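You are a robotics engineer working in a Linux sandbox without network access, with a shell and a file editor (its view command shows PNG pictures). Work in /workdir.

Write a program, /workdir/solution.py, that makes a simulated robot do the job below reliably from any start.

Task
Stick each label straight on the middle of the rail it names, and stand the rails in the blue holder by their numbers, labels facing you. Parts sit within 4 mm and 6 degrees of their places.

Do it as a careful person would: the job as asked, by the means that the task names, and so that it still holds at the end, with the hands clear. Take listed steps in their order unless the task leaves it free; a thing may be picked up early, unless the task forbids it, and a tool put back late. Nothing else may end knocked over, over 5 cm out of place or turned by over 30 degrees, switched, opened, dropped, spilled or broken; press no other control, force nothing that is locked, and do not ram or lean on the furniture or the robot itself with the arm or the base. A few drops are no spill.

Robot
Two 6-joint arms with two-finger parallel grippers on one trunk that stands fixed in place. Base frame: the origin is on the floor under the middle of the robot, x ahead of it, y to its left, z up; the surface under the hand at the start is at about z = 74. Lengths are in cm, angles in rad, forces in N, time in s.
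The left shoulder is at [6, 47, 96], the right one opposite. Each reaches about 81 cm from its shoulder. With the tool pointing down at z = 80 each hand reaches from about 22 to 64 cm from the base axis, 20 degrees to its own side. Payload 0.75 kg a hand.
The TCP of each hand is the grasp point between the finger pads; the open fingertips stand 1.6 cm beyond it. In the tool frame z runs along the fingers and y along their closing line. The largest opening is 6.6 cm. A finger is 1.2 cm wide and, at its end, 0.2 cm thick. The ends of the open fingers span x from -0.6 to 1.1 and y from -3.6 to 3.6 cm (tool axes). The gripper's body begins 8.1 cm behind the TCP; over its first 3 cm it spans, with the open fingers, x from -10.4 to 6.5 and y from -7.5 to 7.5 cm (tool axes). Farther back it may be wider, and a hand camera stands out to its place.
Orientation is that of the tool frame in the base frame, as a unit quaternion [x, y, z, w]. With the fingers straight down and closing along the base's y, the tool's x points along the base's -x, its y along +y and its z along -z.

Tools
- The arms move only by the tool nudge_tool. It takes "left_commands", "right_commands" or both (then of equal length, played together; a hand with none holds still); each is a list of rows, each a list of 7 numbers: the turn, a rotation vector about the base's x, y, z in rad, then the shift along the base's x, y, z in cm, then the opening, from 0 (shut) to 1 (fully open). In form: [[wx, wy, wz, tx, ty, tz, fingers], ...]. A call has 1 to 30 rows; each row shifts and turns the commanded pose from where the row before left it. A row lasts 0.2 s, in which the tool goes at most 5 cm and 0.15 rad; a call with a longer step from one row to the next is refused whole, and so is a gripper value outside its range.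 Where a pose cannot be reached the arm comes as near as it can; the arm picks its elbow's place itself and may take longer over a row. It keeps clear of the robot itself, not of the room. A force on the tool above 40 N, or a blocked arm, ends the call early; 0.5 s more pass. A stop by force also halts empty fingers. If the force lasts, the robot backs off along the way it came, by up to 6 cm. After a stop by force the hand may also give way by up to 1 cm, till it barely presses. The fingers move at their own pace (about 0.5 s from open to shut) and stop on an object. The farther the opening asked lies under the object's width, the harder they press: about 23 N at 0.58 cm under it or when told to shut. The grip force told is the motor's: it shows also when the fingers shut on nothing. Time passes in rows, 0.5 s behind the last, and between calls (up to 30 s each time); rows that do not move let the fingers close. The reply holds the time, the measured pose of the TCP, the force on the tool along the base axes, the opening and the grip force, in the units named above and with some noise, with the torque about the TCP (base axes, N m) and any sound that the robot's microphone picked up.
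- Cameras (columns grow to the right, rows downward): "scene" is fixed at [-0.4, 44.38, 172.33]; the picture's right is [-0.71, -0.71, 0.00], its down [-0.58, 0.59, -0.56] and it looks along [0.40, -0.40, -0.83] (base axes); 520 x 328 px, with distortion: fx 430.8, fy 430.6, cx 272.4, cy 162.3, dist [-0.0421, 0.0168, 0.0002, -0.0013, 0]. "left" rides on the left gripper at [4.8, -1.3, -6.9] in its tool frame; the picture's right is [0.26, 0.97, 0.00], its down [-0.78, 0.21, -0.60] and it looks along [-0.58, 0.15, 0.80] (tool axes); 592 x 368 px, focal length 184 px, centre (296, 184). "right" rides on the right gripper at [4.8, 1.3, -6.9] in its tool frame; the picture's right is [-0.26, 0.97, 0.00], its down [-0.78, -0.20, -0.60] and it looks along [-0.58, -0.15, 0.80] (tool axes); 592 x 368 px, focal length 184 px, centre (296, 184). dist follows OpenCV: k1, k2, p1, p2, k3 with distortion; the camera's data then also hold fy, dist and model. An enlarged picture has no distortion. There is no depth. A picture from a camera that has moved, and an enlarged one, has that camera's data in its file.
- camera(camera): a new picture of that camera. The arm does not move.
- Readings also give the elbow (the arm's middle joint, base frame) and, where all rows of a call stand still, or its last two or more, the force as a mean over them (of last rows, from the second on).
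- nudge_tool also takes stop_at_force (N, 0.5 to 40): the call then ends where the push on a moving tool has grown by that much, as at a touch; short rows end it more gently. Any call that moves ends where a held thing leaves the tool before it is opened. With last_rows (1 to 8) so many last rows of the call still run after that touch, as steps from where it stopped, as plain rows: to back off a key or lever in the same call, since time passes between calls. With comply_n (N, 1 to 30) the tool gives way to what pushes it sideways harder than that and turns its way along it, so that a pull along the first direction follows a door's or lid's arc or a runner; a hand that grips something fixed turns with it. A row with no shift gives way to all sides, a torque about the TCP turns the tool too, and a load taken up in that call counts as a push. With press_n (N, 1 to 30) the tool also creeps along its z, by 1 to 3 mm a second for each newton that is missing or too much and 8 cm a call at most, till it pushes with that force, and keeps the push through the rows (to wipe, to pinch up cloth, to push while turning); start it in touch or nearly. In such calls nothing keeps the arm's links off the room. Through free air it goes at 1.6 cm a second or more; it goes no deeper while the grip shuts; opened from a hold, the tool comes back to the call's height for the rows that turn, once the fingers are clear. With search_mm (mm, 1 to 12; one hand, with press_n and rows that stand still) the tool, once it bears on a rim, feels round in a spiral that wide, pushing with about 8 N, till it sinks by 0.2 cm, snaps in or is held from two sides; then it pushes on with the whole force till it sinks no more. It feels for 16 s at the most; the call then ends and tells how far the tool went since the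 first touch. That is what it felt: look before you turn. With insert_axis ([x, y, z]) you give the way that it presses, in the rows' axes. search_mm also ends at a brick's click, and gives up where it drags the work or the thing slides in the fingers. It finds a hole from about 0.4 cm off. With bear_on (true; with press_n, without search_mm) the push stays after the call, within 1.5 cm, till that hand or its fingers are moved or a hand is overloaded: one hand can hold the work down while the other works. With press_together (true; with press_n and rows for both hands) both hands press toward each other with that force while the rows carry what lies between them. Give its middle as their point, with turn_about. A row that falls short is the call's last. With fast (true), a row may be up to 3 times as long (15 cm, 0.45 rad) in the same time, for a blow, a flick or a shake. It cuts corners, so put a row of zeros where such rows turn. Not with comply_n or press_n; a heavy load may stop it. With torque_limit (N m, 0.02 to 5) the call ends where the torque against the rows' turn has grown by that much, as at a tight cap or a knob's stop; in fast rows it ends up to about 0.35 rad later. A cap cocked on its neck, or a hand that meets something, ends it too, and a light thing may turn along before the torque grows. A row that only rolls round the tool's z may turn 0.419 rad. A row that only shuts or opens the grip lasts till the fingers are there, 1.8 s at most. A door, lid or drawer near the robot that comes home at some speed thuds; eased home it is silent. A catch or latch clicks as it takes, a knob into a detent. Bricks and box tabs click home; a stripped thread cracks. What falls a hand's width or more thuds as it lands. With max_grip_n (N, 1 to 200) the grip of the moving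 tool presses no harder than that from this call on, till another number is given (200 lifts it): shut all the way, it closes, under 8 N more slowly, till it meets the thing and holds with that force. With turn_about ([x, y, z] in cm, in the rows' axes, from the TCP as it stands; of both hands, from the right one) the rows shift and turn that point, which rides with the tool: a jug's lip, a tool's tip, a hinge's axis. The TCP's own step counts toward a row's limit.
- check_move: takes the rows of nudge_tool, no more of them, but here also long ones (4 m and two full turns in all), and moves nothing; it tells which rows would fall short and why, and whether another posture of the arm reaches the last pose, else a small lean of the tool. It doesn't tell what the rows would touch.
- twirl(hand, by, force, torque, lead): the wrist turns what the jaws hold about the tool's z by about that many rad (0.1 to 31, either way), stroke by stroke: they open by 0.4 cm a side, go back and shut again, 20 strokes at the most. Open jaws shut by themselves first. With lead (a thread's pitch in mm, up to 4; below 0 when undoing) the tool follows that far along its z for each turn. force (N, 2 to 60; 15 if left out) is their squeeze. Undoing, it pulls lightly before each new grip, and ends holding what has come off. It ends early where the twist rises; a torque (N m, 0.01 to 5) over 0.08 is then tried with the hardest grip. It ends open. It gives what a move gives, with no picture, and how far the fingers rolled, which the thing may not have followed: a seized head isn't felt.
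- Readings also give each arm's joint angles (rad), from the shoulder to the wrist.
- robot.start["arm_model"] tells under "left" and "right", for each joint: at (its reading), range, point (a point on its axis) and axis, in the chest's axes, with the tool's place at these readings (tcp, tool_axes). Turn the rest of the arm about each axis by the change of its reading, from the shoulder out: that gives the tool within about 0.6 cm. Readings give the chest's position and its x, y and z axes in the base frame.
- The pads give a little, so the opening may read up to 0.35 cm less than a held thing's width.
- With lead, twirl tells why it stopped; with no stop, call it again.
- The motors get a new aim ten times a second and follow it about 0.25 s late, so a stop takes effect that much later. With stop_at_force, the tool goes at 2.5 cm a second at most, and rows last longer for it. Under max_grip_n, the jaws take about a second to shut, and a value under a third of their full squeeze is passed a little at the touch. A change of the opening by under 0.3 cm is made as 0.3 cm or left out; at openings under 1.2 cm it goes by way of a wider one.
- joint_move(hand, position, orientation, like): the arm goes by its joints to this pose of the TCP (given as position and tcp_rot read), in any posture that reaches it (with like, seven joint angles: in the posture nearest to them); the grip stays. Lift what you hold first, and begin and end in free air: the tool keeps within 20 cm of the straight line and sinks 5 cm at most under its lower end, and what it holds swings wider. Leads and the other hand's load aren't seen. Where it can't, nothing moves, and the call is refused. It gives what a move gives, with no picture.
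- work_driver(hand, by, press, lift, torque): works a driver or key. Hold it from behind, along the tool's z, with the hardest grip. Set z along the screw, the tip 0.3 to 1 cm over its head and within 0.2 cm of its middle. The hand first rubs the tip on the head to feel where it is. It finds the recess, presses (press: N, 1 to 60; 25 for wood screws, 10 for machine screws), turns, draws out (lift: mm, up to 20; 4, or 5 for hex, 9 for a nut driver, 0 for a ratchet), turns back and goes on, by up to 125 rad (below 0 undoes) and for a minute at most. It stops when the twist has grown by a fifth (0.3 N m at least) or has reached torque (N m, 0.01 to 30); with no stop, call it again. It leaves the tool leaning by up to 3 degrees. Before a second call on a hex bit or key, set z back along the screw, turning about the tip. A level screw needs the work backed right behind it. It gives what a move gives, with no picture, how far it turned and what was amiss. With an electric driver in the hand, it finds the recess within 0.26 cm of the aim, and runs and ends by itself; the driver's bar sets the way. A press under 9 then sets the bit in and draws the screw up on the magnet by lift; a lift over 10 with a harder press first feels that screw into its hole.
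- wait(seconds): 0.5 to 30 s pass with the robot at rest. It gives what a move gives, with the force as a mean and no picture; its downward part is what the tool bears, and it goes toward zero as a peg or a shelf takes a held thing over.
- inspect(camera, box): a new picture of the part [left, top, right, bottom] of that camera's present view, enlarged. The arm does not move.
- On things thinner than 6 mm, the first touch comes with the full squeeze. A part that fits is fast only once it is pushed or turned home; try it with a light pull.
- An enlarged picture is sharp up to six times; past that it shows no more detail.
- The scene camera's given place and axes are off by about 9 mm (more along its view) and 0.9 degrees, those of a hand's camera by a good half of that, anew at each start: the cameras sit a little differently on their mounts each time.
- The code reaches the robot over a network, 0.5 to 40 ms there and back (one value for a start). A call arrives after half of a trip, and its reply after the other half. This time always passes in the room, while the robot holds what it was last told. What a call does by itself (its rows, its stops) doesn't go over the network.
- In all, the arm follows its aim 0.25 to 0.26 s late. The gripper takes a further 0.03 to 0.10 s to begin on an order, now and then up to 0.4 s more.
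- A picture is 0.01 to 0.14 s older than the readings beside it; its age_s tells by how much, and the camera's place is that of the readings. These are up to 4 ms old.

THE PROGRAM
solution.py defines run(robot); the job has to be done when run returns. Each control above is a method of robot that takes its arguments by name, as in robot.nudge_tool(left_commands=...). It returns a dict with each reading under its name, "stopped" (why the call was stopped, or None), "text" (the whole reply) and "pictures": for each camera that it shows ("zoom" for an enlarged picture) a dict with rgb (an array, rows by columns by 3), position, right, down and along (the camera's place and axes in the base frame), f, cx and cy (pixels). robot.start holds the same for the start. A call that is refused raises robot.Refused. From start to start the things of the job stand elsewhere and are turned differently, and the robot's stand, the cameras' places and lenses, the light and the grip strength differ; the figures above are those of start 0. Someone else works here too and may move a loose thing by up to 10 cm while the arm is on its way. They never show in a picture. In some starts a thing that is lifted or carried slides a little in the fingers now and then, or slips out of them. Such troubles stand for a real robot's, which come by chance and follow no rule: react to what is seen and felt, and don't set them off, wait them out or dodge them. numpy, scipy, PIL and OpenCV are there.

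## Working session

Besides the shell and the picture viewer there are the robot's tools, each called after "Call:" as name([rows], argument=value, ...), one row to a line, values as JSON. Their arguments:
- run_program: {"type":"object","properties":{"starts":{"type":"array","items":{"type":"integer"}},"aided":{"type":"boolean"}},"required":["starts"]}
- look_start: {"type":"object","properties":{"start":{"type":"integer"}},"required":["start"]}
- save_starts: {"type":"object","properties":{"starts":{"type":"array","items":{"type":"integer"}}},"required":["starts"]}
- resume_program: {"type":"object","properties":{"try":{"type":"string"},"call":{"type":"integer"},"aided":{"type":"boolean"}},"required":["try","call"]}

Start 0 reads:
time: 0.0
left_position: [38.19, 32.42, 107.16]
left_tcp_rot: [0.002, 1.0, 0.004, -0.007]
left_ft_force: [0.6, 0.6, 0.4]
left_torque: [-0.01, -0.03, 0.0]
left_finger_gap: 6.59
left_grip_force: 0.0
left_joint angles: [0.426, -0.01, 0.0, 1.545, -0.002, 1.625, 0.422]
left_elbow: [11.22, 44.71, 126.1]
right_position: [34.31, -7.78, 96.68]
right_tcp_rot: [-0.002, 1.0, -0.007, -0.005]
right_ft_force: [0.2, 1.0, 0.5]
right_torque: [0.04, 0.0, -0.02]
right_finger_gap: 6.59
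right_grip_force: 0.1
right_joint angles: [0.946, 0.473, 0.0, 1.21, 0.002, 1.478, 0.941]
right_elbow: [17.1, -31.6, 120.01]
chest position: [0.0, -0.01, 96.0]
chest axes: [[1.0, -0.0004, 0.0], [0.0004, 1.0, 0.0], [0.0, 0.0, 1.0]]
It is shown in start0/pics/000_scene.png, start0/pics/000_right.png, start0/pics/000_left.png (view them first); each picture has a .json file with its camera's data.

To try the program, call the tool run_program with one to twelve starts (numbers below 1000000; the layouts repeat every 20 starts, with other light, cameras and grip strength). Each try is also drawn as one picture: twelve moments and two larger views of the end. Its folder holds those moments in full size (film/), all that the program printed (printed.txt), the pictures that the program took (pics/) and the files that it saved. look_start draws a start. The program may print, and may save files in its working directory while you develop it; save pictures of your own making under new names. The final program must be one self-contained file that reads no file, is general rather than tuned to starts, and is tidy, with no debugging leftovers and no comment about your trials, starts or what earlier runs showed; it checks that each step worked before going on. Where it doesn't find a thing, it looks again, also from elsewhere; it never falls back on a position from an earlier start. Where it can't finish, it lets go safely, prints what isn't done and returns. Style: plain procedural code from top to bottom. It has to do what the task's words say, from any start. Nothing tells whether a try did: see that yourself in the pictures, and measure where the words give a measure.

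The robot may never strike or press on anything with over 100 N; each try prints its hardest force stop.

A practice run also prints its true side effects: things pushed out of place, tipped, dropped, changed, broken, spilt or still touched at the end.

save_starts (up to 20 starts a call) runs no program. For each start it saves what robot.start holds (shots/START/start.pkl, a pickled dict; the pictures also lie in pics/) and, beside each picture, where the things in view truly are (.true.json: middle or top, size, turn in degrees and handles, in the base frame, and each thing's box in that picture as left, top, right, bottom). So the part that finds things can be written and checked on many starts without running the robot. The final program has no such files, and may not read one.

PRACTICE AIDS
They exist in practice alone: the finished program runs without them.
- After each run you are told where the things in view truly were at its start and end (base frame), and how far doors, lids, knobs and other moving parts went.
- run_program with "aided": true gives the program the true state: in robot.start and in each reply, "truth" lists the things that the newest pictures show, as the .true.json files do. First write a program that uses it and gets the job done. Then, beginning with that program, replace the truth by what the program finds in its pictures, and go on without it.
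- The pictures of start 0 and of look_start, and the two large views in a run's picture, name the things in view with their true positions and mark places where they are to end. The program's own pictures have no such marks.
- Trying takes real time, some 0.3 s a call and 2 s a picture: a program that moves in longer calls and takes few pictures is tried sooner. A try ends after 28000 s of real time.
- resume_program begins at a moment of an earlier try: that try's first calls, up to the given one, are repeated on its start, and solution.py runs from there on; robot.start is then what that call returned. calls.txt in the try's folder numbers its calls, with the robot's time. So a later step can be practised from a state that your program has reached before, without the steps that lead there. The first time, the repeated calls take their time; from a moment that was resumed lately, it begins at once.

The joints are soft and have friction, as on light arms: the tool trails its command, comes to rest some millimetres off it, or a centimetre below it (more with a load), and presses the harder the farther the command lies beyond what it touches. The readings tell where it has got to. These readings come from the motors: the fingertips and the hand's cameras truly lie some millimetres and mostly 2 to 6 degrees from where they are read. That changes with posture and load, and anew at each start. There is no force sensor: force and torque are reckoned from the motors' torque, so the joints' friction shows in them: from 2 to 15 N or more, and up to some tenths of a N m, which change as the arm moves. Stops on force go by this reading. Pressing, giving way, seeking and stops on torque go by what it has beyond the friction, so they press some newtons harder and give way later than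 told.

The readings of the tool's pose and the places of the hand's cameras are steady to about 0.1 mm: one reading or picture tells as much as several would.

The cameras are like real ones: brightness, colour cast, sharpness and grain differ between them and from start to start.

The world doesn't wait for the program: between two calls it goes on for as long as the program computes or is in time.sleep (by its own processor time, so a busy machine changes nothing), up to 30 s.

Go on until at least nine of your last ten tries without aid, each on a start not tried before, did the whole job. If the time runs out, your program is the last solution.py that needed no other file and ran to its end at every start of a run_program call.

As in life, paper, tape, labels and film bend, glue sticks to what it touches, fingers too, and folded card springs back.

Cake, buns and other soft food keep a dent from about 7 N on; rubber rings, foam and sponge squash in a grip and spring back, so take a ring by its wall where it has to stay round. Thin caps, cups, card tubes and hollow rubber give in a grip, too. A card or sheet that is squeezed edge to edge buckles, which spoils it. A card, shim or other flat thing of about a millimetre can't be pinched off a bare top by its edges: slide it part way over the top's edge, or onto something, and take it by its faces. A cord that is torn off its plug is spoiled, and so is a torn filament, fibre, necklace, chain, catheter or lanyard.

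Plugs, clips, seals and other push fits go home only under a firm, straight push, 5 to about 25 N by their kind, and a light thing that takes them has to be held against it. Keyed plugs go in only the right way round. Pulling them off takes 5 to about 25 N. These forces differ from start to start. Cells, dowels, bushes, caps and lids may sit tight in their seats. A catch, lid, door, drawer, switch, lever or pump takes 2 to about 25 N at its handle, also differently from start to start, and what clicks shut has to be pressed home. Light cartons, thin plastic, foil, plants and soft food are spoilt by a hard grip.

```bash
cd /workdir; ls -laR . | head -50; cat start0/pics/*.json; nproc; free -g; python3 -V
```

```text
.:
total 16
drwxr-xr-x  4 agent agent 4096 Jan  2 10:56 .
drwxr-xr-x 22 root  root  4096 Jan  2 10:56 ..
drwxr-xr-x  2 agent agent 4096 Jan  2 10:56 pics
drwxr-xr-x  3 agent agent 4096 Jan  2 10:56 start0

./pics:
total 8
drwxr-xr-x 2 agent agent 4096 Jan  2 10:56 .
drwxr-xr-x 4 agent agent 4096 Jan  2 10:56 ..

./start0:
total 12
drwxr-xr-x 3 agent agent 4096 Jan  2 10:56 .
drwxr-xr-x 4 agent agent 4096 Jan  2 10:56 ..
drwxr-xr-x 2 agent agent 4096 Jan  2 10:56 pics

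./start0/pics:
total 800
drwxr-xr-x 2 agent agent   4096 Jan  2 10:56 .
drwxr-xr-x 3 agent agent   4096 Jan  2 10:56 ..
-rw-r--r-- 1 agent agent    193 Jan  1  1970 000_left.json
-rw-r--r-- 1 agent agent 273966 Jan  1  1970 000_left.png
-rw-r--r-- 1 agent agent    197 Jan  1  1970 000_right.json
-rw-r--r-- 1 agent agent 272200 Jan  1  1970 000_right.png
-rw-r--r-- 1 agent agent    273 Jan  1  1970 000_scene.json
-rw-r--r-- 1 agent agent 248772 Jan  1  1970 000_scene.png
{"position": [33.55, 31.0, 114.16], "right": [-0.2533, 0.9673, 0.0121], "down": [0.7849, 0.1982, 0.5871], "along": [0.5655, 0.1582, -0.8094], "f": 183.9, "cx": 296.0, "cy": 184.0, "age_s": 0.1}{"position": [29.48, -6.38, 103.7], "right": [0.2519, 0.9676, -0.0165], "down": [0.7832, -0.1939, 0.5907], "along": [0.5684, -0.1618, -0.8067], "f": 183.9, "cx": 296.0, "cy": 184.0, "age_s": 0.099}{"position": [-0.4, 44.38, 172.33], "right": [-0.7083, -0.706, 0.0], "down": [-0.5847, 0.5866, -0.5605], "along": [0.3957, -0.397, -0.8282], "f": 430.8, "cx": 272.4, "cy": 162.3, "fy": 430.6, "dist": [-0.0421, 0.0168, 0.0002, -0.0013, 0], "model": "radial", "age_s": 0.096}2
               total        used        free      shared  buff/cache   available
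Mem:               3           0           3           0           0           3
Swap:              0           0           0
Python 3.13.15
```

View /workdir/start0/pics/000_scene.png

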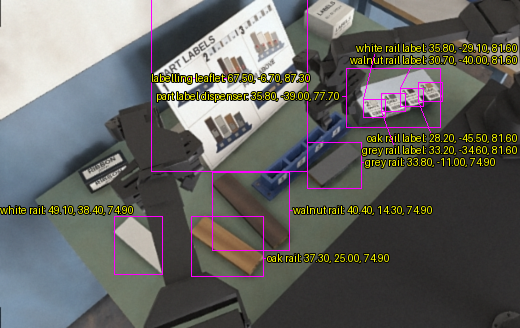

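View /workdir/start0/pics/000_right.png

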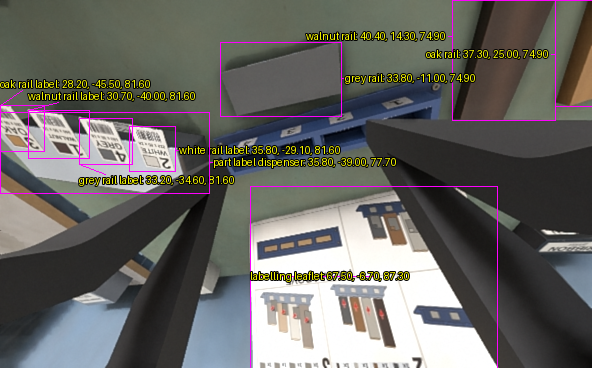

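View /workdir/start0/pics/000_left.png

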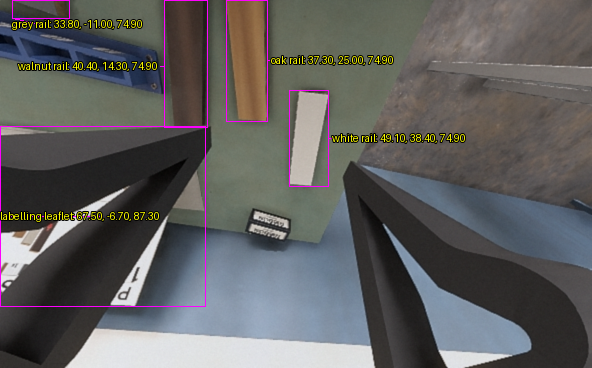

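Call:
save_starts(starts=[0,1,2,3,4,5,6,7,8,9,10,11,12,13,14,15,16,17,18,19])

```text
shots/0: start.pkl, pics/000_scene.true.json, pics/000_right.true.json, pics/000_left.true.json
shots/1: start.pkl, pics/000_scene.true.json, pics/000_right.true.json, pics/000_left.true.json
shots/2: start.pkl, pics/000_scene.true.json, pics/000_right.true.json, pics/000_left.true.json
shots/3: start.pkl, pics/000_scene.true.json, pics/000_right.true.json, pics/000_left.true.json
shots/4: start.pkl, pics/000_scene.true.json, pics/000_right.true.json, pics/000_left.true.json
shots/5: start.pkl, pics/000_scene.true.json, pics/000_right.true.json, pics/000_left.true.json
shots/6: start.pkl, pics/000_scene.true.json, pics/000_right.true.json, pics/000_left.true.json
shots/7: start.pkl, pics/000_scene.true.json, pics/000_right.true.json, pics/000_left.true.json
shots/8: start.pkl, pics/000_scene.true.json, pics/000_right.true.json, pics/000_left.true.json
shots/9: start.pkl, pics/000_scene.true.json, pics/000_right.true.json, pics/000_left.true.json
shots/10: start.pkl, pics/000_scene.true.json, pics/000_right.true.json, pics/000_left.true.json
shots/11: start.pkl, pics/000_scene.true.json, pics/000_right.true.json, pics/000_left.true.json
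shots/12: start.pkl, pics/000_scene.true.json, pics/000_right.true.json, pics/000_left.true.json
shots/13: start.pkl, pics/000_scene.true.json, pics/000_right.true.json, pics/000_left.true.json
shots/14: start.pkl, pics/000_scene.true.json, pics/000_right.true.json, pics/000_left.true.json
shots/15: start.pkl, pics/000_scene.true.json, pics/000_right.true.json, pics/000_left.true.json
shots/16: start.pkl, pics/000_scene.true.json, pics/000_right.true.json, pics/000_left.true.json
shots/17: start.pkl, pics/000_scene.true.json, pics/000_right.true.json, pics/000_left.true.json
shots/18: start.pkl, pics/000_scene.true.json, pics/000_right.true.json, pics/000_left.true.json
shots/19: start.pkl, pics/000_scene.true.json, pics/000_right.true.json, pics/000_left.true.json
```

```bash
cd /workdir; ls -R shots | head -40; cat shots/0/*.true.json shots/0/pics/*scene*.true.json
```

```text
shots:
0
1
10
11
12
13
14
15
16
17
18
19
2
3
4
5
6
7
8
9

shots/0:
pics
start.pkl

shots/0/pics:
000_left.json
000_left.png
000_left.true.json
000_right.json
000_right.png
000_right.true.json
000_scene.json
000_scene.png
000_scene.true.json

shots/1:
pics
start.pkl
{"time_s": 0.0, "things": [{"name": "walnut rail", "centre": [40.4, 14.3, 74.9], "size": [5.5, 24.0, 1.8], "yaw": -94.0, "tilt": 0, "foot_top_z": [74.0, 75.8], "box": [212, 172, 289, 250]}, {"name": "walnut rail label", "centre": [30.7, -40.0, 81.6], "size": [4.0, 6.0, 0.0], "yaw": -115.0, "tilt": 0, "foot_top_z": [81.5, 81.6], "box": [400, 88, 423, 106]}, {"name": "white rail", "centre": [49.1, 38.4, 74.9], "size": [5.5, 21.0, 1.8], "yaw": -83.0, "tilt": 0, "foot_top_z": [74.0, 75.8], "box": [114, 216, 162, 274]}, {"name": "white rail label", "centre": [35.8, -29.1, 81.6], "size": [4.0, 6.0, 0.0], "yaw": -115.0, "tilt": 0, "foot_top_z":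 [81.5, 81.6], "box": [363, 99, 385, 117]}, {"name": "oak rail", "centre": [37.3, 25.0, 74.9], "size": [5.5, 18.0, 1.8], "yaw": -81.0, "tilt": 0, "foot_top_z": [74.0, 75.8], "box": [191, 216, 263, 276]}, {"name": "oak rail label", "centre": [28.2, -45.5, 81.6], "size": [4.0, 6.0, 0.0], "yaw": -115.0, "tilt": 0, "foot_top_z": [81.5, 81.6], "box": [418, 82, 442, 101]}, {"name": "grey rail", "centre": [33.8, -11.0, 74.9], "size": [5.5, 15.0, 1.8], "yaw": -5.0, "tilt": 0, "foot_top_z": [74.0, 75.8], "box": [307, 142, 361, 188]}, {"name": "grey rail label", "centre": [33.2, -34.6, 81.6], "size": [4.0, 6.0, 0.0], "yaw": -115.0, "tilt": 0, "foot_top_z": [81.5, 81.6], "box": [381, 93, 405, 111]}, {"name": "labelling leaflet", "centre": [67.5, -6.7, 87.3], "size": [42.0, 19.3, 26.5], "yaw": -85.0, "tilt": 0, "foot_top_z": [74.0, 100.5], "box": [151, -9, 307, 171]}, {"name": "part label dispenser", "centre": [35.8, -39.0, 77.7], "size": [25.0, 9.5, 7.5], "yaw": -115.0, "tilt": 0, "foot_top_z": [74.0, 81.5], "box": [346, 68, 440, 127]}]}cat: 'shots/0/*.true.json': No such file or directory
```

```bash
cd /workdir; cat > tools_montage.py <<'E'
import sys, cv2, numpy as np
def montage(files, out, cols=3, scale=1.0):
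    ims=[cv2.imread(f) for f in files]
    ims=[cv2.resize(i,None,fx=scale,fy=scale,interpolation=cv2.INTER_CUBIC if scale>1 else cv2.INTER_AREA) for i in ims]
    h=max(i.shape[0] for i in ims); w=max(i.shape[1] for i in ims)
    rows=(len(ims)+cols-1)//cols
    M=np.zeros((rows*h,cols*w,3),np.uint8)
    for k,i in enumerate(ims):
        cv2.putText(i,files[k][-28:],(3,12),0,0.4,(0,255,255),1)
        M[k//cols*h:k//cols*h+i.shape[0],k%cols*w:k%cols*w+i.shape[1]]=i
    cv2.imwrite(out,M)
if __name__=='__main__':
    montage(sys.argv[4:],sys.argv[1],int(sys.argv[2]),float(sys.argv[3]))
E
mkdir -p v; python3 tools_montage.py v/m1.png 3 1 $(for i in 0 1 2 3 4 5 6 7 8 9 10 11; do echo shots/$i/pics/000_scene.png; done)
python3 tools_montage.py v/m2.png 3 1 $(for i in 12 13 14 15 16 17 18 19; do echo shots/$i/pics/000_scene.png; done)
python3 - <<'E'
import json,pickle,glob
for s in range(20):
    T={}
    for f in glob.glob(f'shots/{s}/pics/*.true.json'):
        for t in json.load(open(f))['things']: T[t['name']]=t
    print(s, ' | '.join(f"{n.replace(' rail','').replace('labelling ','').replace('part label ','')} {t['centre']} {t['yaw']:.0f} {t['size'] if 'rail label' not in n else ''}" for n,t in sorted(T.items()) if 'rail label' not in n))
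d=pickle.load(open('shots/0/start.pkl','rb'))
for k,v in d.items():
    if k!='pictures': print(k,v)
E
```

```text
0 grey [33.8, -11.0, 74.9] -5 [5.5, 15.0, 1.8] | leaflet [67.5, -6.7, 87.3] -85 [42.0, 19.3, 26.5] | oak [37.3, 25.0, 74.9] -81 [5.5, 18.0, 1.8] | dispenser [35.8, -39.0, 77.7] -115 [25.0, 9.5, 7.5] | walnut [40.4, 14.3, 74.9] -94 [5.5, 24.0, 1.8] | white [49.1, 38.4, 74.9] -83 [5.5, 21.0, 1.8]
1 grey [26.2, -26.7, 74.9] -3 [5.5, 15.0, 1.8] | leaflet [67.6, -30.3, 87.3] -98 [42.0, 19.3, 26.5] | oak [32.8, 8.7, 74.9] -95 [5.5, 18.0, 1.8] | dispenser [30.1, -52.9, 77.7] -116 [25.0, 9.5, 7.5] | walnut [38.5, -2.7, 74.9] -75 [5.5, 24.0, 1.8] | white [42.3, 23.5, 74.9] 79 [5.5, 21.0, 1.8]
2 grey [29.0, -24.1, 74.9] -93 [5.5, 15.0, 1.8] | oak [36.8, 8.1, 74.9] -89 [5.5, 18.0, 1.8] | walnut [41.0, -0.6, 74.9] 93 [5.5, 24.0, 1.8] | white [43.7, 20.8, 74.9] -125 [5.5, 21.0, 1.8]
3 grey [36.5, -17.1, 74.9] 59 [5.5, 15.0, 1.8] | oak [38.2, 8.6, 74.9] -89 [5.5, 18.0, 1.8] | dispenser [38.3, -41.9, 77.7] -67 [25.0, 9.5, 7.5] | walnut [43.4, -1.5, 74.9] -97 [5.5, 24.0, 1.8] | white [51.2, 17.5, 74.9] -88 [5.5, 21.0, 1.8]
4 grey [25.9, -14.2, 74.9] -102 [5.5, 15.0, 1.8] | leaflet [66.7, -17.1, 87.3] -91 [42.0, 19.3, 26.5] | oak [31.5, 18.7, 74.9] -83 [5.5, 18.0, 1.8] | dispenser [35.3, -47.9, 77.7] -96 [25.0, 9.5, 7.5] | walnut [30.3, 8.8, 74.9] -97 [5.5, 24.0, 1.8] | white [34.3, 30.4, 74.9] -111 [5.5, 21.0, 1.8]
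5 grey [26.9, -15.7, 74.9] -60 [5.5, 15.0, 1.8] | leaflet [65.6, -10.5, 87.3] -80 [42.0, 19.3, 26.5] | oak [23.7, 17.0, 74.9] -91 [5.5, 18.0, 1.8] | walnut [29.4, 9.4, 74.9] -88 [5.5, 24.0, 1.8] | white [42.6, 31.5, 74.9] -116 [5.5, 21.0, 1.8]
6 grey [29.2, -8.7, 74.9] -91 [5.5, 15.0, 1.8] | oak [37.9, 14.4, 74.9] -82 [5.5, 18.0, 1.8] | ribbon box [75.0, 24.0, 76.5] -100 [12.0, 5.0, 5.0] | walnut [36.2, 4.8, 74.9] -90 [5.5, 24.0, 1.8] | white [36.4, 28.5, 74.9] -61 [5.5, 21.0, 1.8]
7 grey [32.5, -22.0, 74.9] 27 [5.5, 15.0, 1.8] | oak [43.0, 7.5, 74.9] -90 [5.5, 18.0, 1.8] | walnut [42.7, -1.4, 74.9] -82 [5.5, 24.0, 1.8] | white [39.6, 23.9, 74.9] 5 [5.5, 21.0, 1.8]
8 grey [29.9, -17.4, 74.9] 168 [5.5, 15.0, 1.8] | oak [39.8, 15.9, 74.9] -88 [5.5, 18.0, 1.8] | walnut [42.6, 8.3, 74.9] -90 [5.5, 24.0, 1.8] | white [45.6, 32.9, 74.9] 18 [5.5, 21.0, 1.8]
9 grey [27.6, -31.6, 74.9] -37 [5.5, 15.0, 1.8] | leaflet [69.0, -22.5, 87.3] -94 [42.0, 19.3, 26.5] | oak [31.7, 4.2, 74.9] -79 [5.5, 18.0, 1.8] | dispenser [31.7, -57.3, 77.7] -107 [25.0, 9.5, 7.5] | walnut [35.6, -5.7, 74.9] -87 [5.5, 24.0, 1.8] | white [47.4, 16.5, 74.9] 110 [5.5, 21.0, 1.8]
10 grey [27.4, -16.7, 74.9] 104 [5.5, 15.0, 1.8] | leaflet [63.3, -12.8, 87.3] -102 [42.0, 19.3, 26.5] | oak [25.0, 15.9, 74.9] -90 [5.5, 18.0, 1.8] | dispenser [34.5, -46.0, 77.7] -103 [25.0, 9.5, 7.5] | walnut [33.3, 7.4, 74.9] -88 [5.5, 24.0, 1.8] | white [43.6, 34.0, 74.9] 35 [5.5, 21.0, 1.8]
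11 grey [27.2, -31.7, 74.9] -27 [5.5, 15.0, 1.8] | leaflet [69.2, -27.3, 87.3] -87 [42.0, 19.3, 26.5] | oak [34.2, 1.4, 74.9] -100 [5.5, 18.0, 1.8] | dispenser [32.8, -54.5, 77.7] -56 [25.0, 9.5, 7.5] | walnut [32.2, -9.0, 74.9] -81 [5.5, 24.0, 1.8] | white [43.7, 18.5, 74.9] -44 [5.5, 21.0, 1.8]
12 grey [26.6, -9.1, 74.9] 176 [5.5, 15.0, 1.8] | leaflet [70.6, -9.2, 87.3] -107 [42.0, 19.3, 26.5] | oak [40.4, 16.7, 74.9] -93 [5.5, 18.0, 1.8] | walnut [32.8, 8.7, 74.9] -90 [5.5, 24.0, 1.8] | white [33.0, 30.7, 74.9] -104 [5.5, 21.0, 1.8]
13 grey [39.1, -6.4, 74.9] -85 [5.5, 15.0, 1.8] | oak [34.2, 14.2, 74.9] 77 [5.5, 18.0, 1.8] | walnut [45.9, 2.1, 74.9] -90 [5.5, 24.0, 1.8] | white [57.2, 26.5, 74.9] -118 [5.5, 21.0, 1.8]
14 grey [39.6, -8.6, 74.9] -134 [5.5, 15.0, 1.8] | oak [43.0, 17.5, 74.9] -90 [5.5, 18.0, 1.8] | walnut [44.1, 8.3, 74.9] -80 [5.5, 24.0, 1.8] | white [42.2, 33.6, 74.9] -24 [5.5, 21.0, 1.8]
15 grey [35.9, -14.4, 74.9] 74 [5.5, 15.0, 1.8] | oak [46.0, 22.5, 74.9] -88 [5.5, 18.0, 1.8] | dispenser [57.3, -42.7, 77.7] -85 [25.0, 9.5, 7.5] | spare band roll [40.0, -98.5, 75.1] -90 [5.5, 5.7, 2.2] | walnut [38.2, 10.9, 74.9] -69 [5.5, 24.0, 1.8] | white [52.8, 35.5, 74.9] -64 [5.5, 21.0, 1.8]
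16 grey [34.7, -19.8, 74.9] -96 [5.5, 15.0, 1.8] | oak [33.9, 13.0, 74.9] -98 [5.5, 18.0, 1.8] | walnut [58.4, 13.7, 74.9] -86 [5.5, 24.0, 1.8] | white [37.7, 34.9, 74.9] -89 [5.5, 21.0, 1.8]
17 grey [34.4, -21.7, 74.9] 1 [5.5, 15.0, 1.8] | leaflet [68.9, -11.1, 87.3] -88 [42.0, 19.3, 26.5] | oak [37.7, 7.9, 74.9] -87 [5.5, 18.0, 1.8] | walnut [44.0, -0.3, 74.9] -93 [5.5, 24.0, 1.8] | white [48.3, 25.1, 74.9] 67 [5.5, 21.0, 1.8]
18 grey [31.3, -24.4, 74.9] 103 [5.5, 15.0, 1.8] | leaflet [71.3, -15.7, 87.3] -99 [42.0, 19.3, 26.5] | oak [37.7, 7.8, 74.9] -89 [5.5, 18.0, 1.8] | dispenser [48.2, -53.6, 77.7] -97 [25.0, 9.5, 7.5] | walnut [36.2, -4.8, 74.9] 113 [5.5, 24.0, 1.8] | white [47.0, 19.1, 74.9] -73 [5.5, 21.0, 1.8]
19 grey [34.2, -15.5, 74.9] -130 [5.5, 15.0, 1.8] | oak [38.1, 10.3, 74.9] -79 [5.5, 18.0, 1.8] | walnut [42.5, -0.7, 74.9] -94 [5.5, 24.0, 1.8] | white [45.5, 21.4, 74.9] 103 [5.5, 21.0, 1.8]
stopped None
text time: 0.0
left_position: [38.19, 32.42, 107.16]
left_tcp_rot: [0.002, 1.0, 0.004, -0.007]
left_ft_force: [0.6, 0.6, 0.4]
left_torque: [-0.01, -0.03, 0.0]
left_finger_gap: 6.59
left_grip_force: 0.0
left_joint angles: [0.426, -0.01, 0.0, 1.545, -0.002, 1.625, 0.422]
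left_elbow: [11.22, 44.71, 126.1]
right_position: [34.31, -7.78, 96.68]
right_tcp_rot: [-0.002, 1.0, -0.007, -0.005]
right_ft_force: [0.2, 1.0, 0.5]
right_torque: [0.04, 0.0, -0.02]
right_finger_gap: 6.59
right_grip_force: 0.1
right_joint angles: [0.946, 0.473, 0.0, 1.21, 0.002, 1.478, 0.941]
right_elbow: [17.1, -31.6, 120.01]
chest position: [0.0, -0.01, 96.0]
chest axes: [[1.0, -0.0004, 0.0], [0.0004, 1.0, 0.0], [0.0, 0.0, 1.0]]
time 0.0
left_position [38.19, 32.42, 107.16]
left_tcp_rot [0.002, 1.0, 0.004, -0.007]
left_ft_force [0.6, 0.6, 0.4]
left_torque [-0.01, -0.03, 0.0]
left_finger_gap 6.59
left_grip_force 0.0
left_joint angles [0.426, -0.01, 0.0, 1.545, -0.002, 1.625, 0.422]
left_elbow [11.22, 44.71, 126.1]
right_position [34.31, -7.78, 96.68]
right_tcp_rot [-0.002, 1.0, -0.007, -0.005]
right_ft_force [0.2, 1.0, 0.5]
right_torque [0.04, 0.0, -0.02]
right_finger_gap 6.59
right_grip_force 0.1
right_joint angles [0.946, 0.473, 0.0, 1.21, 0.002, 1.478, 0.941]
right_elbow [17.1, -31.6, 120.01]
chest position [0.0, -0.01, 96.0]
chest axes [[1.0, -0.0004, 0.0], [0.0004, 1.0, 0.0], [0.0, 0.0, 1.0]]
arm_model {'left': {'at': [0.42638, -0.0096, 0.0, 1.54409, -0.0014, 1.6242, 0.42307], 'range': [[-3.05433, 3.05433], [-1.81514, 1.22173], [0.0, 0.0], [0.03491, 3.10669], [-3.05433, 3.05433], [-1.8326, 2.19911], [-3.05433, 3.05433]], 'point': [[6.0, 47.0, -4.8], [6.0, 47.0, 0.0], [6.0, 47.0, 0.0], [11.16, 44.66, 30.06], [29.36, 36.39, 30.78], [38.46, 32.26, 31.14], [38.3, 32.34, 20.67]], 'axis': [[0.0, 0.0, -1.0], [0.4136, 0.9105, 0.0], [0.0, 0.0, 0.0], [0.4136, 0.9105, 0.0], [-0.9099, 0.4133, -0.0362], [0.4136, 0.9105, 0.0015], [0.015, -0.0084, 0.9999]], 'slides': [False, False, False, False, False, False, False], 'tcp': [38.16, 32.42, 11.17], 'tool_axes': [[-0.9999, 0.0025, 0.0142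], [0.0026, 1.0, 0.0084], [-0.0142, 0.0084, -0.9999]]}, 'right': {'at': [0.94579, 0.47281, 0.0, 1.21021, 0.00105, 1.47742, 0.94073], 'range': [[-3.05433, 3.05433], [-1.81514, 1.22173], [0.0, 0.0], [0.03491, 3.10669], [-3.05433, 3.05433], [-1.8326, 2.19911], [-3.05433, 3.05433]], 'point': [[6.0, -47.0, -4.81], [6.0, -47.0, 0.0], [6.0, -47.0, 0.0], [17.1, -31.62, 24.0], [28.72, -15.51, 21.76], [34.54, -7.45, 20.64], [34.42, -7.6, 10.17]], 'axis': [[0.0, 0.0, 1.0], [-0.8109, 0.5851, 0.0], [0.0, 0.0, 0.0], [-0.8109, 0.5851, 0.0], [0.5815, 0.8058, -0.1119], [-0.8109, 0.5852, 0.001], [-0.0118, -0.0147, -0.9998]], 'slides': [False, False, False, False, False, False, False], 'tcp': [34.31, -7.74, 0.67], 'tool_axes': [[-0.9999, -0.0041, 0.0111], [-0.0043, 0.9999, -0.0147], [-0.011, -0.0147, -0.9998]]}}
```

View /workdir/v/m1.png

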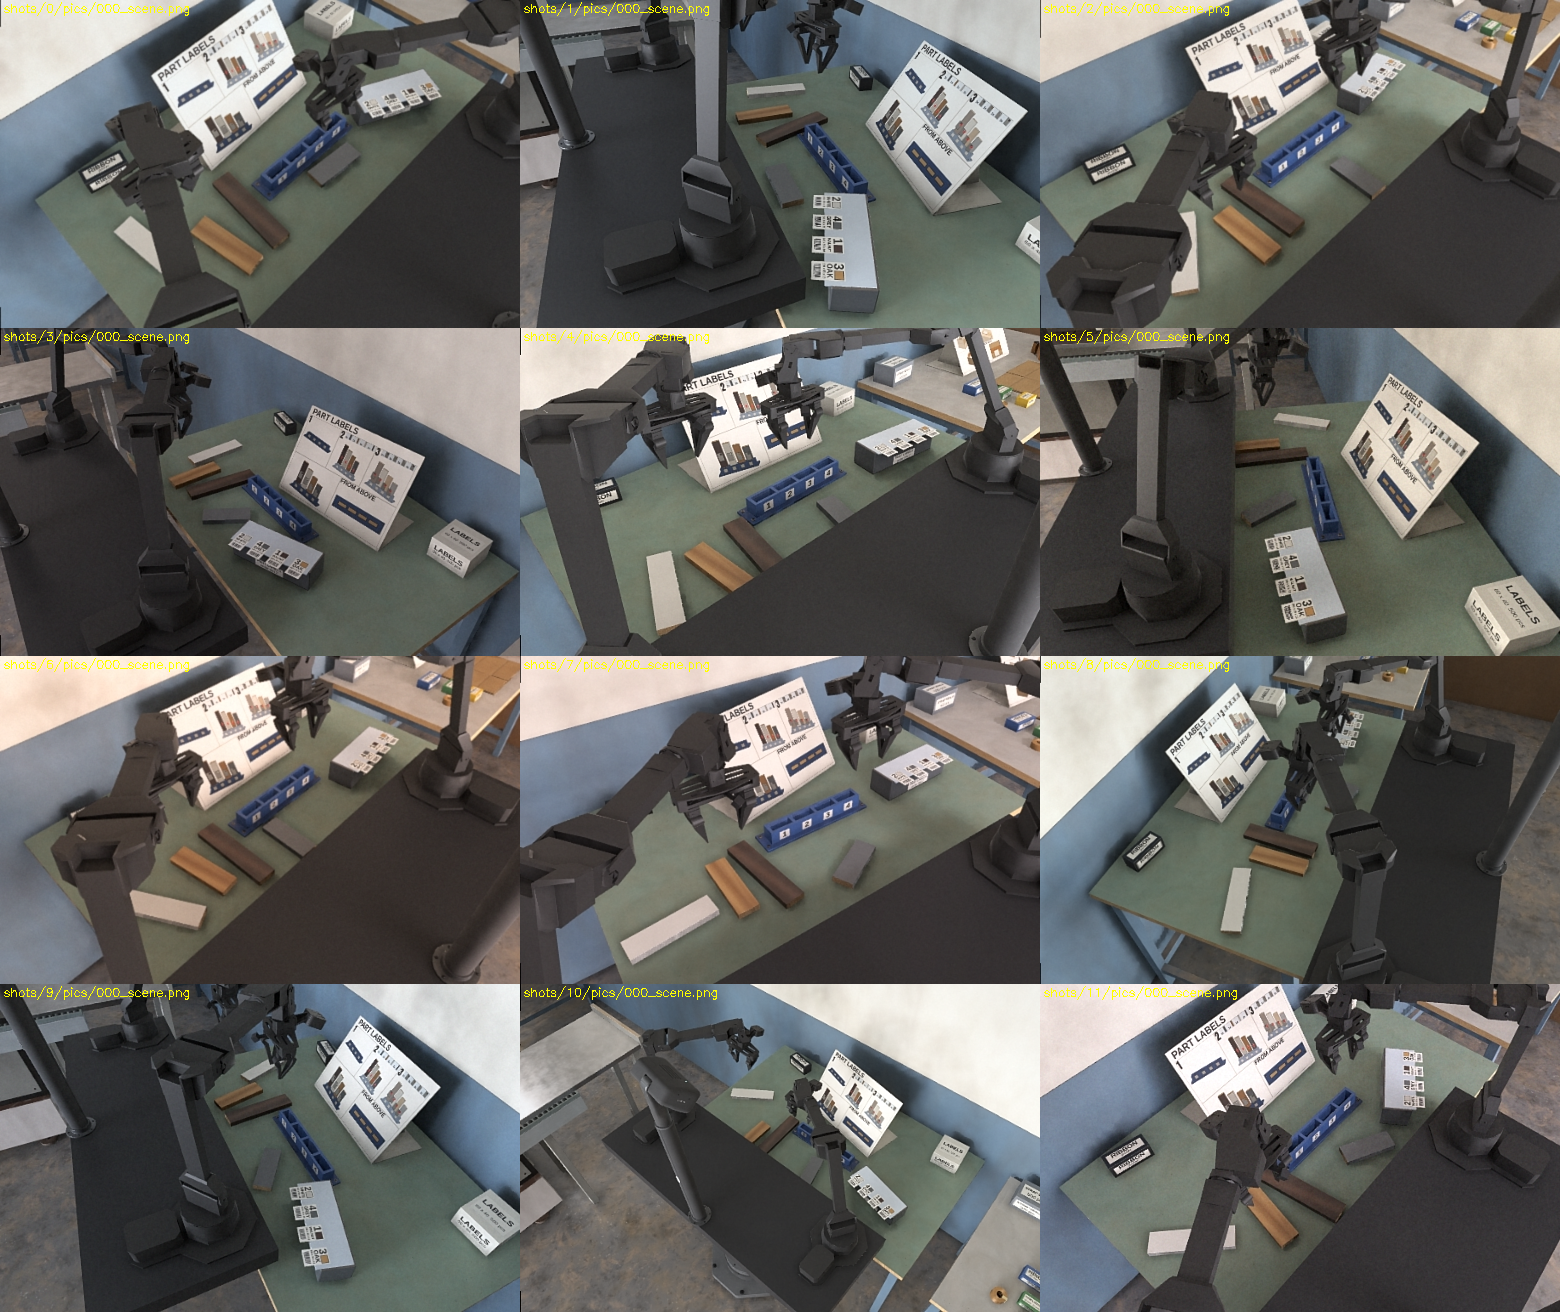

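View /workdir/v/m2.png

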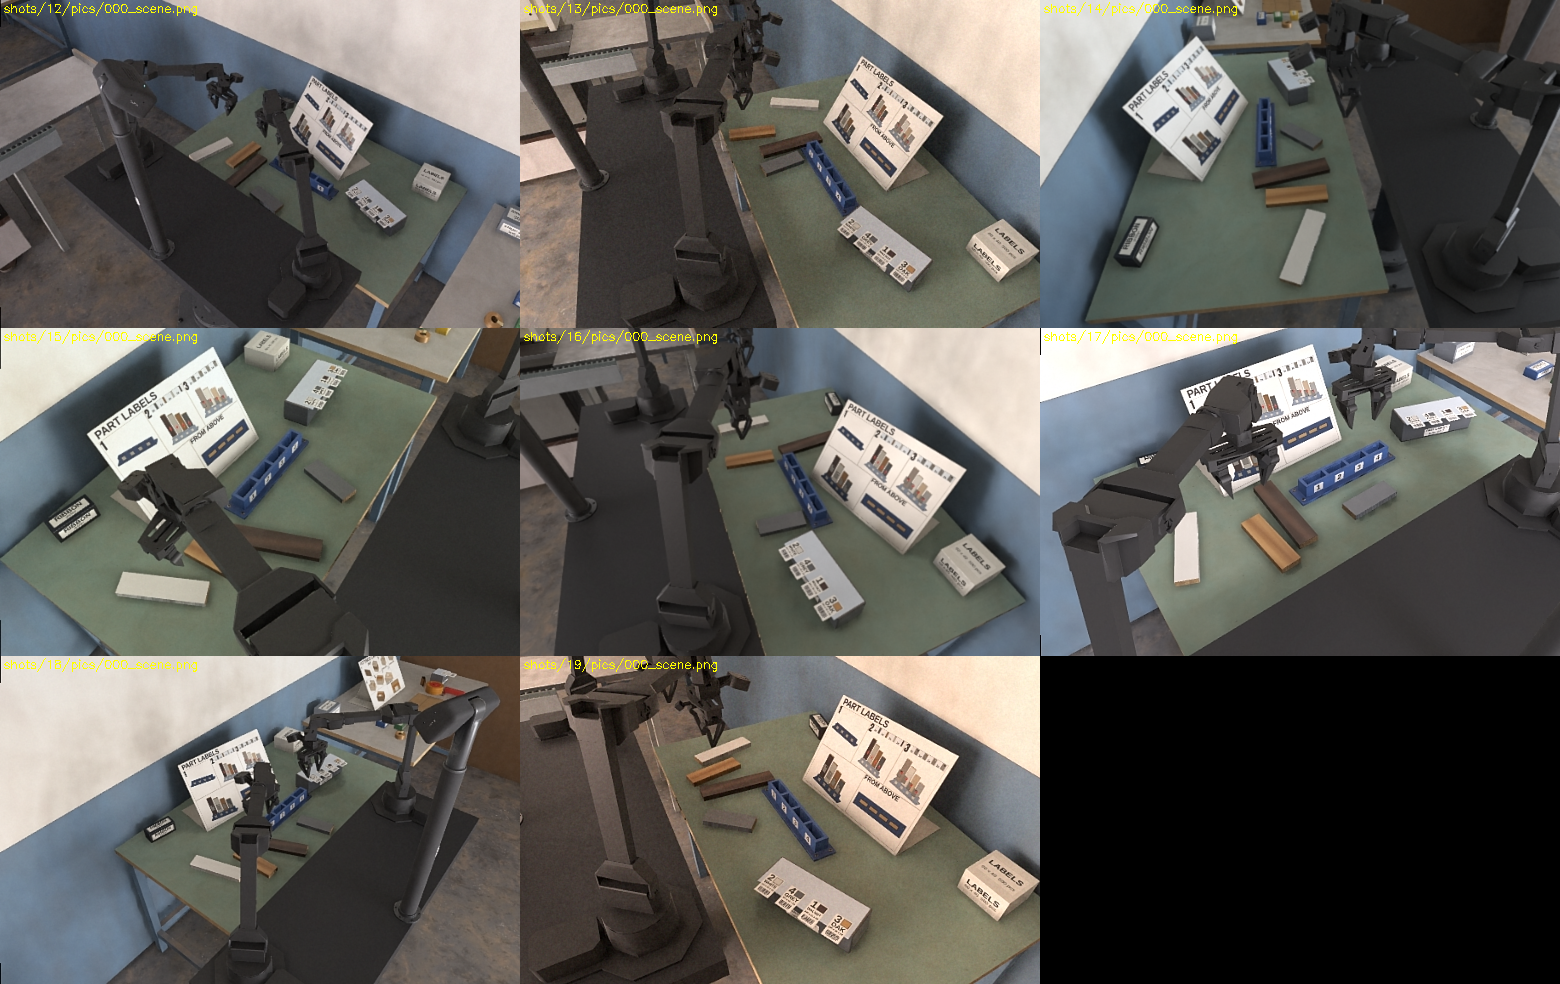

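```bash
cd /workdir; cat > solution.py <<'E'
import numpy as np, cv2
def run(robot):
    def sv(n,r):
        for k,p in r['pictures'].items():
            print(n,k,{a:b for a,b in p.items() if a!='rgb'},p['rgb'].shape)
            cv2.imwrite(f'{n}_{k}.png',p['rgb'][...,::-1])
    print(robot.start.get('truth'))
    print([a for a in dir(robot) if not a.startswith('_')])
    sv('leaf',robot.inspect(camera='scene',box=[335,30,515,220]))
    sv('leaf2',robot.inspect(camera='scene',box=[345,40,445,130]))
    sv('leaf3',robot.inspect(camera='scene',box=[410,60,510,150]))
    sv('leaf4',robot.inspect(camera='scene',box=[340,95,460,215]))
    sv('disp',robot.inspect(camera='scene',box=[270,185,390,320]))
    sv('hold',robot.inspect(camera='scene',box=[260,110,370,210]))
    r=robot.wait(seconds=0.5)
    print(r)
E
```

```text
(no output)
```

Call:
run_program(starts=[1], aided=true)

```text
start 1: the program ran to its end; ended at 1 s after 7 calls; force stops 0; side effects: none; picture: runs/002_start1/film.png
truly, at the start (base frame, cm): walnut rail middle [38.5, -2.7, 74.9], turned -75.0 degrees; walnut rail label middle [25.1, -53.8, 81.6], turned -116.0 degrees; white rail middle [42.3, 23.5, 74.9], turned 79.0 degrees; white rail label middle [30.2, -43.0, 81.6], turned -116.0 degrees; oak rail middle [32.8, 8.7, 74.9], turned -95.0 degrees; oak rail label middle [22.5, -59.2, 81.6], turned -116.0 degrees; grey rail middle [26.2, -26.7, 74.9], turned -3.0 degrees; grey rail label middle [27.6, -48.4, 81.6], turned -116.0 degrees; labelling leaflet middle [67.6, -30.3, 87.3], turned -98.0 degrees; part label dispenser middle [30.1, -52.9, 77.7], turned -116.0 degrees
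truly, at the end (base frame, cm): walnut rail middle [38.5, -2.7, 74.9], turned -75.0 degrees; walnut rail label middle [25.1, -53.8, 81.6], turned -116.0 degrees; white rail middle [42.3, 23.5, 74.9], turned 79.0 degrees; white rail label middle [30.2, -43.0, 81.6], turned -116.0 degrees; oak rail middle [32.8, 8.7, 74.9], turned -95.0 degrees; oak rail label middle [22.5, -59.2, 81.6], turned -116.0 degrees; grey rail middle [26.2, -26.7, 74.9], turned -3.0 degrees; grey rail label middle [27.6, -48.4, 81.6], turned -116.0 degrees; labelling leaflet middle [67.6, -30.3, 87.3], turned -98.0 degrees; part label dispenser middle [30.1, -52.9, 77.7], turned -116.0 degrees
01, -0.02]\nright_finger_gap: 6.6\nright_grip_force: 0.0\nright_joint angles: [0.728, 0.202, 0.0, 1.401, 0.0, 1.553, 0.723]\nright_elbow: [14.8, -39.1, 124.21]\nchest position: [-0.01, 0.01, 96.0]\nchest axes: [[1.0, 0.0, 0.0], [0.0, 1.0, 0.0], [0.0, 0.0, 1.0]]', 'time': 1.2, 'left_position': [27.41, 9.22, 105.25], 'left_tcp_rot': [0.002, 1.0, 0.008, -0.003], 'left_ft_force': [-0.1, 0.1, 0.9], 'left_mean force': [0.02, 0.19, -0.78], 'left_torque': [-0.1, -0.03, -0.02], 'left_finger_gap': 6.6, 'left_grip_force': 0.0, 'left_joint angles': [1.056, 0.272, 0.0, 1.234, -0.002, 1.651, 1.052], 'left_elbow': [12.81, 35.0, 123.31], 'right_position': [36.98, -19.33, 103.22], 'right_tcp_rot': [-0.003, 1.0, -0.005, -0.005], 'right_ft_force': [0.5, -0.6, 1.0], 'right_mean force': [0.42, 0.14, 0.44], 'right_torque': [-0.04, 0.01, -0.02], 'right_finger_gap': 6.6, 'right_grip_force': 0.0, 'right_joint angles': [0.728, 0.202, 0.0, 1.401, 0.0, 1.553, 0.723], 'right_elbow': [14.8, -39.1, 124.21], 'chest position': [-0.01, 0.01, 96.0], 'chest axes': [[1.0, 0.0, 0.0], [0.0, 1.0, 0.0], [0.0, 0.0, 1.0]], 'truth': [{'name': 'walnut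 rail', 'centre': [38.5, -2.7, 74.9], 'size': [5.5, 24.0, 1.8], 'yaw': -75.0, 'tilt': 0, 'foot_top_z': [74.0, 75.8]}, {'name': 'walnut rail label', 'centre': [25.1, -53.8, 81.6], 'size': [4.0, 6.0, 0.0], 'yaw': -116.0, 'tilt': 0, 'foot_top_z': [81.5, 81.6]}, {'name': 'white rail', 'centre': [42.3, 23.5, 74.9], 'size': [5.5, 21.0, 1.8], 'yaw': 79.0, 'tilt': 0, 'foot_top_z': [74.0, 75.8]}, {'name': 'white rail label', 'centre': [30.2, -43.0, 81.6], 'size': [4.0, 6.0, 0.0], 'yaw': -116.0, 'tilt': 0, 'foot_top_z': [81.5, 81.6]}, {'name': 'oak rail', 'centre': [32.8, 8.7, 74.9], 'size': [5.5, 18.0, 1.8], 'yaw': -95.0, 'tilt': 0, 'foot_top_z': [74.0, 75.8]}, {'name': 'oak rail label', 'centre': [22.5, -59.2, 81.6], 'size': [4.0, 6.0, 0.0], 'yaw': -116.0, 'tilt': 0, 'foot_top_z': [81.5, 81.6]}, {'name': 'grey rail', 'centre': [26.2, -26.7, 74.9], 'size': [5.5, 15.0, 1.8], 'yaw': -3.0, 'tilt': 0, 'foot_top_z': [74.0, 75.8]}, {'name': 'grey rail label', 'centre': [27.6, -48.4, 81.6], 'size': [4.0, 6.0, 0.0], 'yaw': -116.0, 'tilt': 0, 'foot_top_z': [81.5, 81.6]}, {'name': 'labelling leaflet', 'centre': [67.6, -30.3, 87.3], 'size': [42.0, 19.3, 26.5], 'yaw': -98.0, 'tilt': 0, 'foot_top_z': [74.0, 100.5]}, {'name': 'part label dispenser', 'centre': [30.1, -52.9, 77.7], 'size': [25.0, 9.5, 7.5], 'yaw': -116.0, 'tilt': 0, 'foot_top_z': [74.0, 81.5]}], 'pictures': {}}
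```

```bash
cd /workdir; ls -R runs/002_start1 | head -60; head -c 3000 runs/002_start1/printed.txt; python3 tools_montage.py v/m1.png 3 1 runs/002_start1/{leaf,leaf2,leaf3,leaf4,disp,hold}_zoom.png
```

```text
runs/002_start1:
calls.txt
disp_zoom.png
film
film.png
hold_zoom.png
leaf2_zoom.png
leaf3_zoom.png
leaf4_zoom.png
leaf_zoom.png
pics
printed.txt
solution.py

runs/002_start1/film:
00_0s.png
01_0s.png
02_0s.png
03_0s.png
04_0s.png
05_0s.png
06_1s.png
07_1s.png
08_1s.png
09_1s.png
10_1s.png
11_1s.png

runs/002_start1/pics:
000_left.json
000_left.png
000_right.json
000_right.png
000_scene.json
000_scene.png
001_zoom.json
001_zoom.png
002_zoom.json
002_zoom.png
003_zoom.json
003_zoom.png
004_zoom.json
004_zoom.png
005_zoom.json
005_zoom.png
006_zoom.json
006_zoom.png
[{'name': 'walnut rail', 'centre': [38.5, -2.7, 74.9], 'size': [5.5, 24.0, 1.8], 'yaw': -75.0, 'tilt': 0, 'foot_top_z': [74.0, 75.8]}, {'name': 'walnut rail label', 'centre': [25.1, -53.8, 81.6], 'size': [4.0, 6.0, 0.0], 'yaw': -116.0, 'tilt': 0, 'foot_top_z': [81.5, 81.6]}, {'name': 'white rail', 'centre': [42.3, 23.5, 74.9], 'size': [5.5, 21.0, 1.8], 'yaw': 79.0, 'tilt': 0, 'foot_top_z': [74.0, 75.8]}, {'name': 'white rail label', 'centre': [30.2, -43.0, 81.6], 'size': [4.0, 6.0, 0.0], 'yaw': -116.0, 'tilt': 0, 'foot_top_z': [81.5, 81.6]}, {'name': 'oak rail', 'centre': [32.8, 8.7, 74.9], 'size': [5.5, 18.0, 1.8], 'yaw': -95.0, 'tilt': 0, 'foot_top_z': [74.0, 75.8]}, {'name': 'oak rail label', 'centre': [22.5, -59.2, 81.6], 'size': [4.0, 6.0, 0.0], 'yaw': -116.0, 'tilt': 0, 'foot_top_z': [81.5, 81.6]}, {'name': 'grey rail', 'centre': [26.2, -26.7, 74.9], 'size': [5.5, 15.0, 1.8], 'yaw': -3.0, 'tilt': 0, 'foot_top_z': [74.0, 75.8]}, {'name': 'grey rail label', 'centre': [27.6, -48.4, 81.6], 'size': [4.0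, 6.0, 0.0], 'yaw': -116.0, 'tilt': 0, 'foot_top_z': [81.5, 81.6]}, {'name': 'labelling leaflet', 'centre': [67.6, -30.3, 87.3], 'size': [42.0, 19.3, 26.5], 'yaw': -98.0, 'tilt': 0, 'foot_top_z': [74.0, 100.5]}, {'name': 'part label dispenser', 'centre': [30.1, -52.9, 77.7], 'size': [25.0, 9.5, 7.5], 'yaw': -116.0, 'tilt': 0, 'foot_top_z': [74.0, 81.5]}]
['Refused', 'start']
leaf zoom {'position': array([  1.11, -97.7 , 138.65]), 'right': array([ 0.924 , -0.3824,  0.    ]), 'down': array([-0.2279, -0.5506, -0.8031]), 'along': array([ 0.3071,  0.742 , -0.5959]), 'f': 641.0, 'cx': 48.2, 'cy': 228.2, 'age_s': 0.041} (327, 520, 3)
leaf2 zoom {'position': array([  1.11, -97.7 , 138.65]), 'right': array([ 0.924 , -0.3824,  0.    ]), 'down': array([-0.2279, -0.5506, -0.8031]), 'along': array([ 0.3071,  0.742 , -0.5959]), 'f': 1356.2, 'cx': -183.0, 'cy': 443.1, 'age_s': 0.038} (327, 520, 3)
leaf3 zoom {'position': array([  1.11, -97.7 , 138.65]), 'right': array([ 0.924 , -0.3824,  0.    ]), 'down': array([-0.2279, -0.5506, -0.8031]), 'along': array([ 0.3071,  0.742 , -0.5959]), 'f': 1352.3, 'cx': -418.7, 'cy': 371.5, 'age_s': 0.025} (327, 520, 3)
leaf4 zoom {'position': array([  1.11, -97.7 , 138.65]), 'right': array([ 0.924 , -0.3824,  0.    ]), 'down': array([-0.2279, -0.5506, -0.8031]), 'along': array([ 0.3071,  0.742 , -0.5959]), 'f': 1022.4, 'cx': -87.3, 'cy': 183.6, 'age_s': 0.045} (327, 520, 3)
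disp zoom {'position': array([  1.11, -97.7 , 138.65]), 'right': array([ 0.924 , -0.3824,  0.    ]), 'down': array([-0.2279, -0.5506, -0.8031]), 'along': array([ 0.3071,  0.742 , -0.5959]), 'f': 908.4, 'cx': 120.4, 'cy': -54.6, 'age_s': 0.041} (327, 520, 3)
hold zoom {'position': array([  1.11, -97.7 , 138.65]), 'right': array([ 0.924 , -0.3824,  0.    ]), 'down': array([-0.2279, -0.5506, -0.8031]), 'along': array([ 0.3071,  0.742 , -0.5959]), 'f': 1236.4, 'cx': 120.4, 'cy': 171.1, 'age_s': 0.038} (327, 520, 3)
{'stopped': None, 'text': 'time: 1.2\nleft_posi
```

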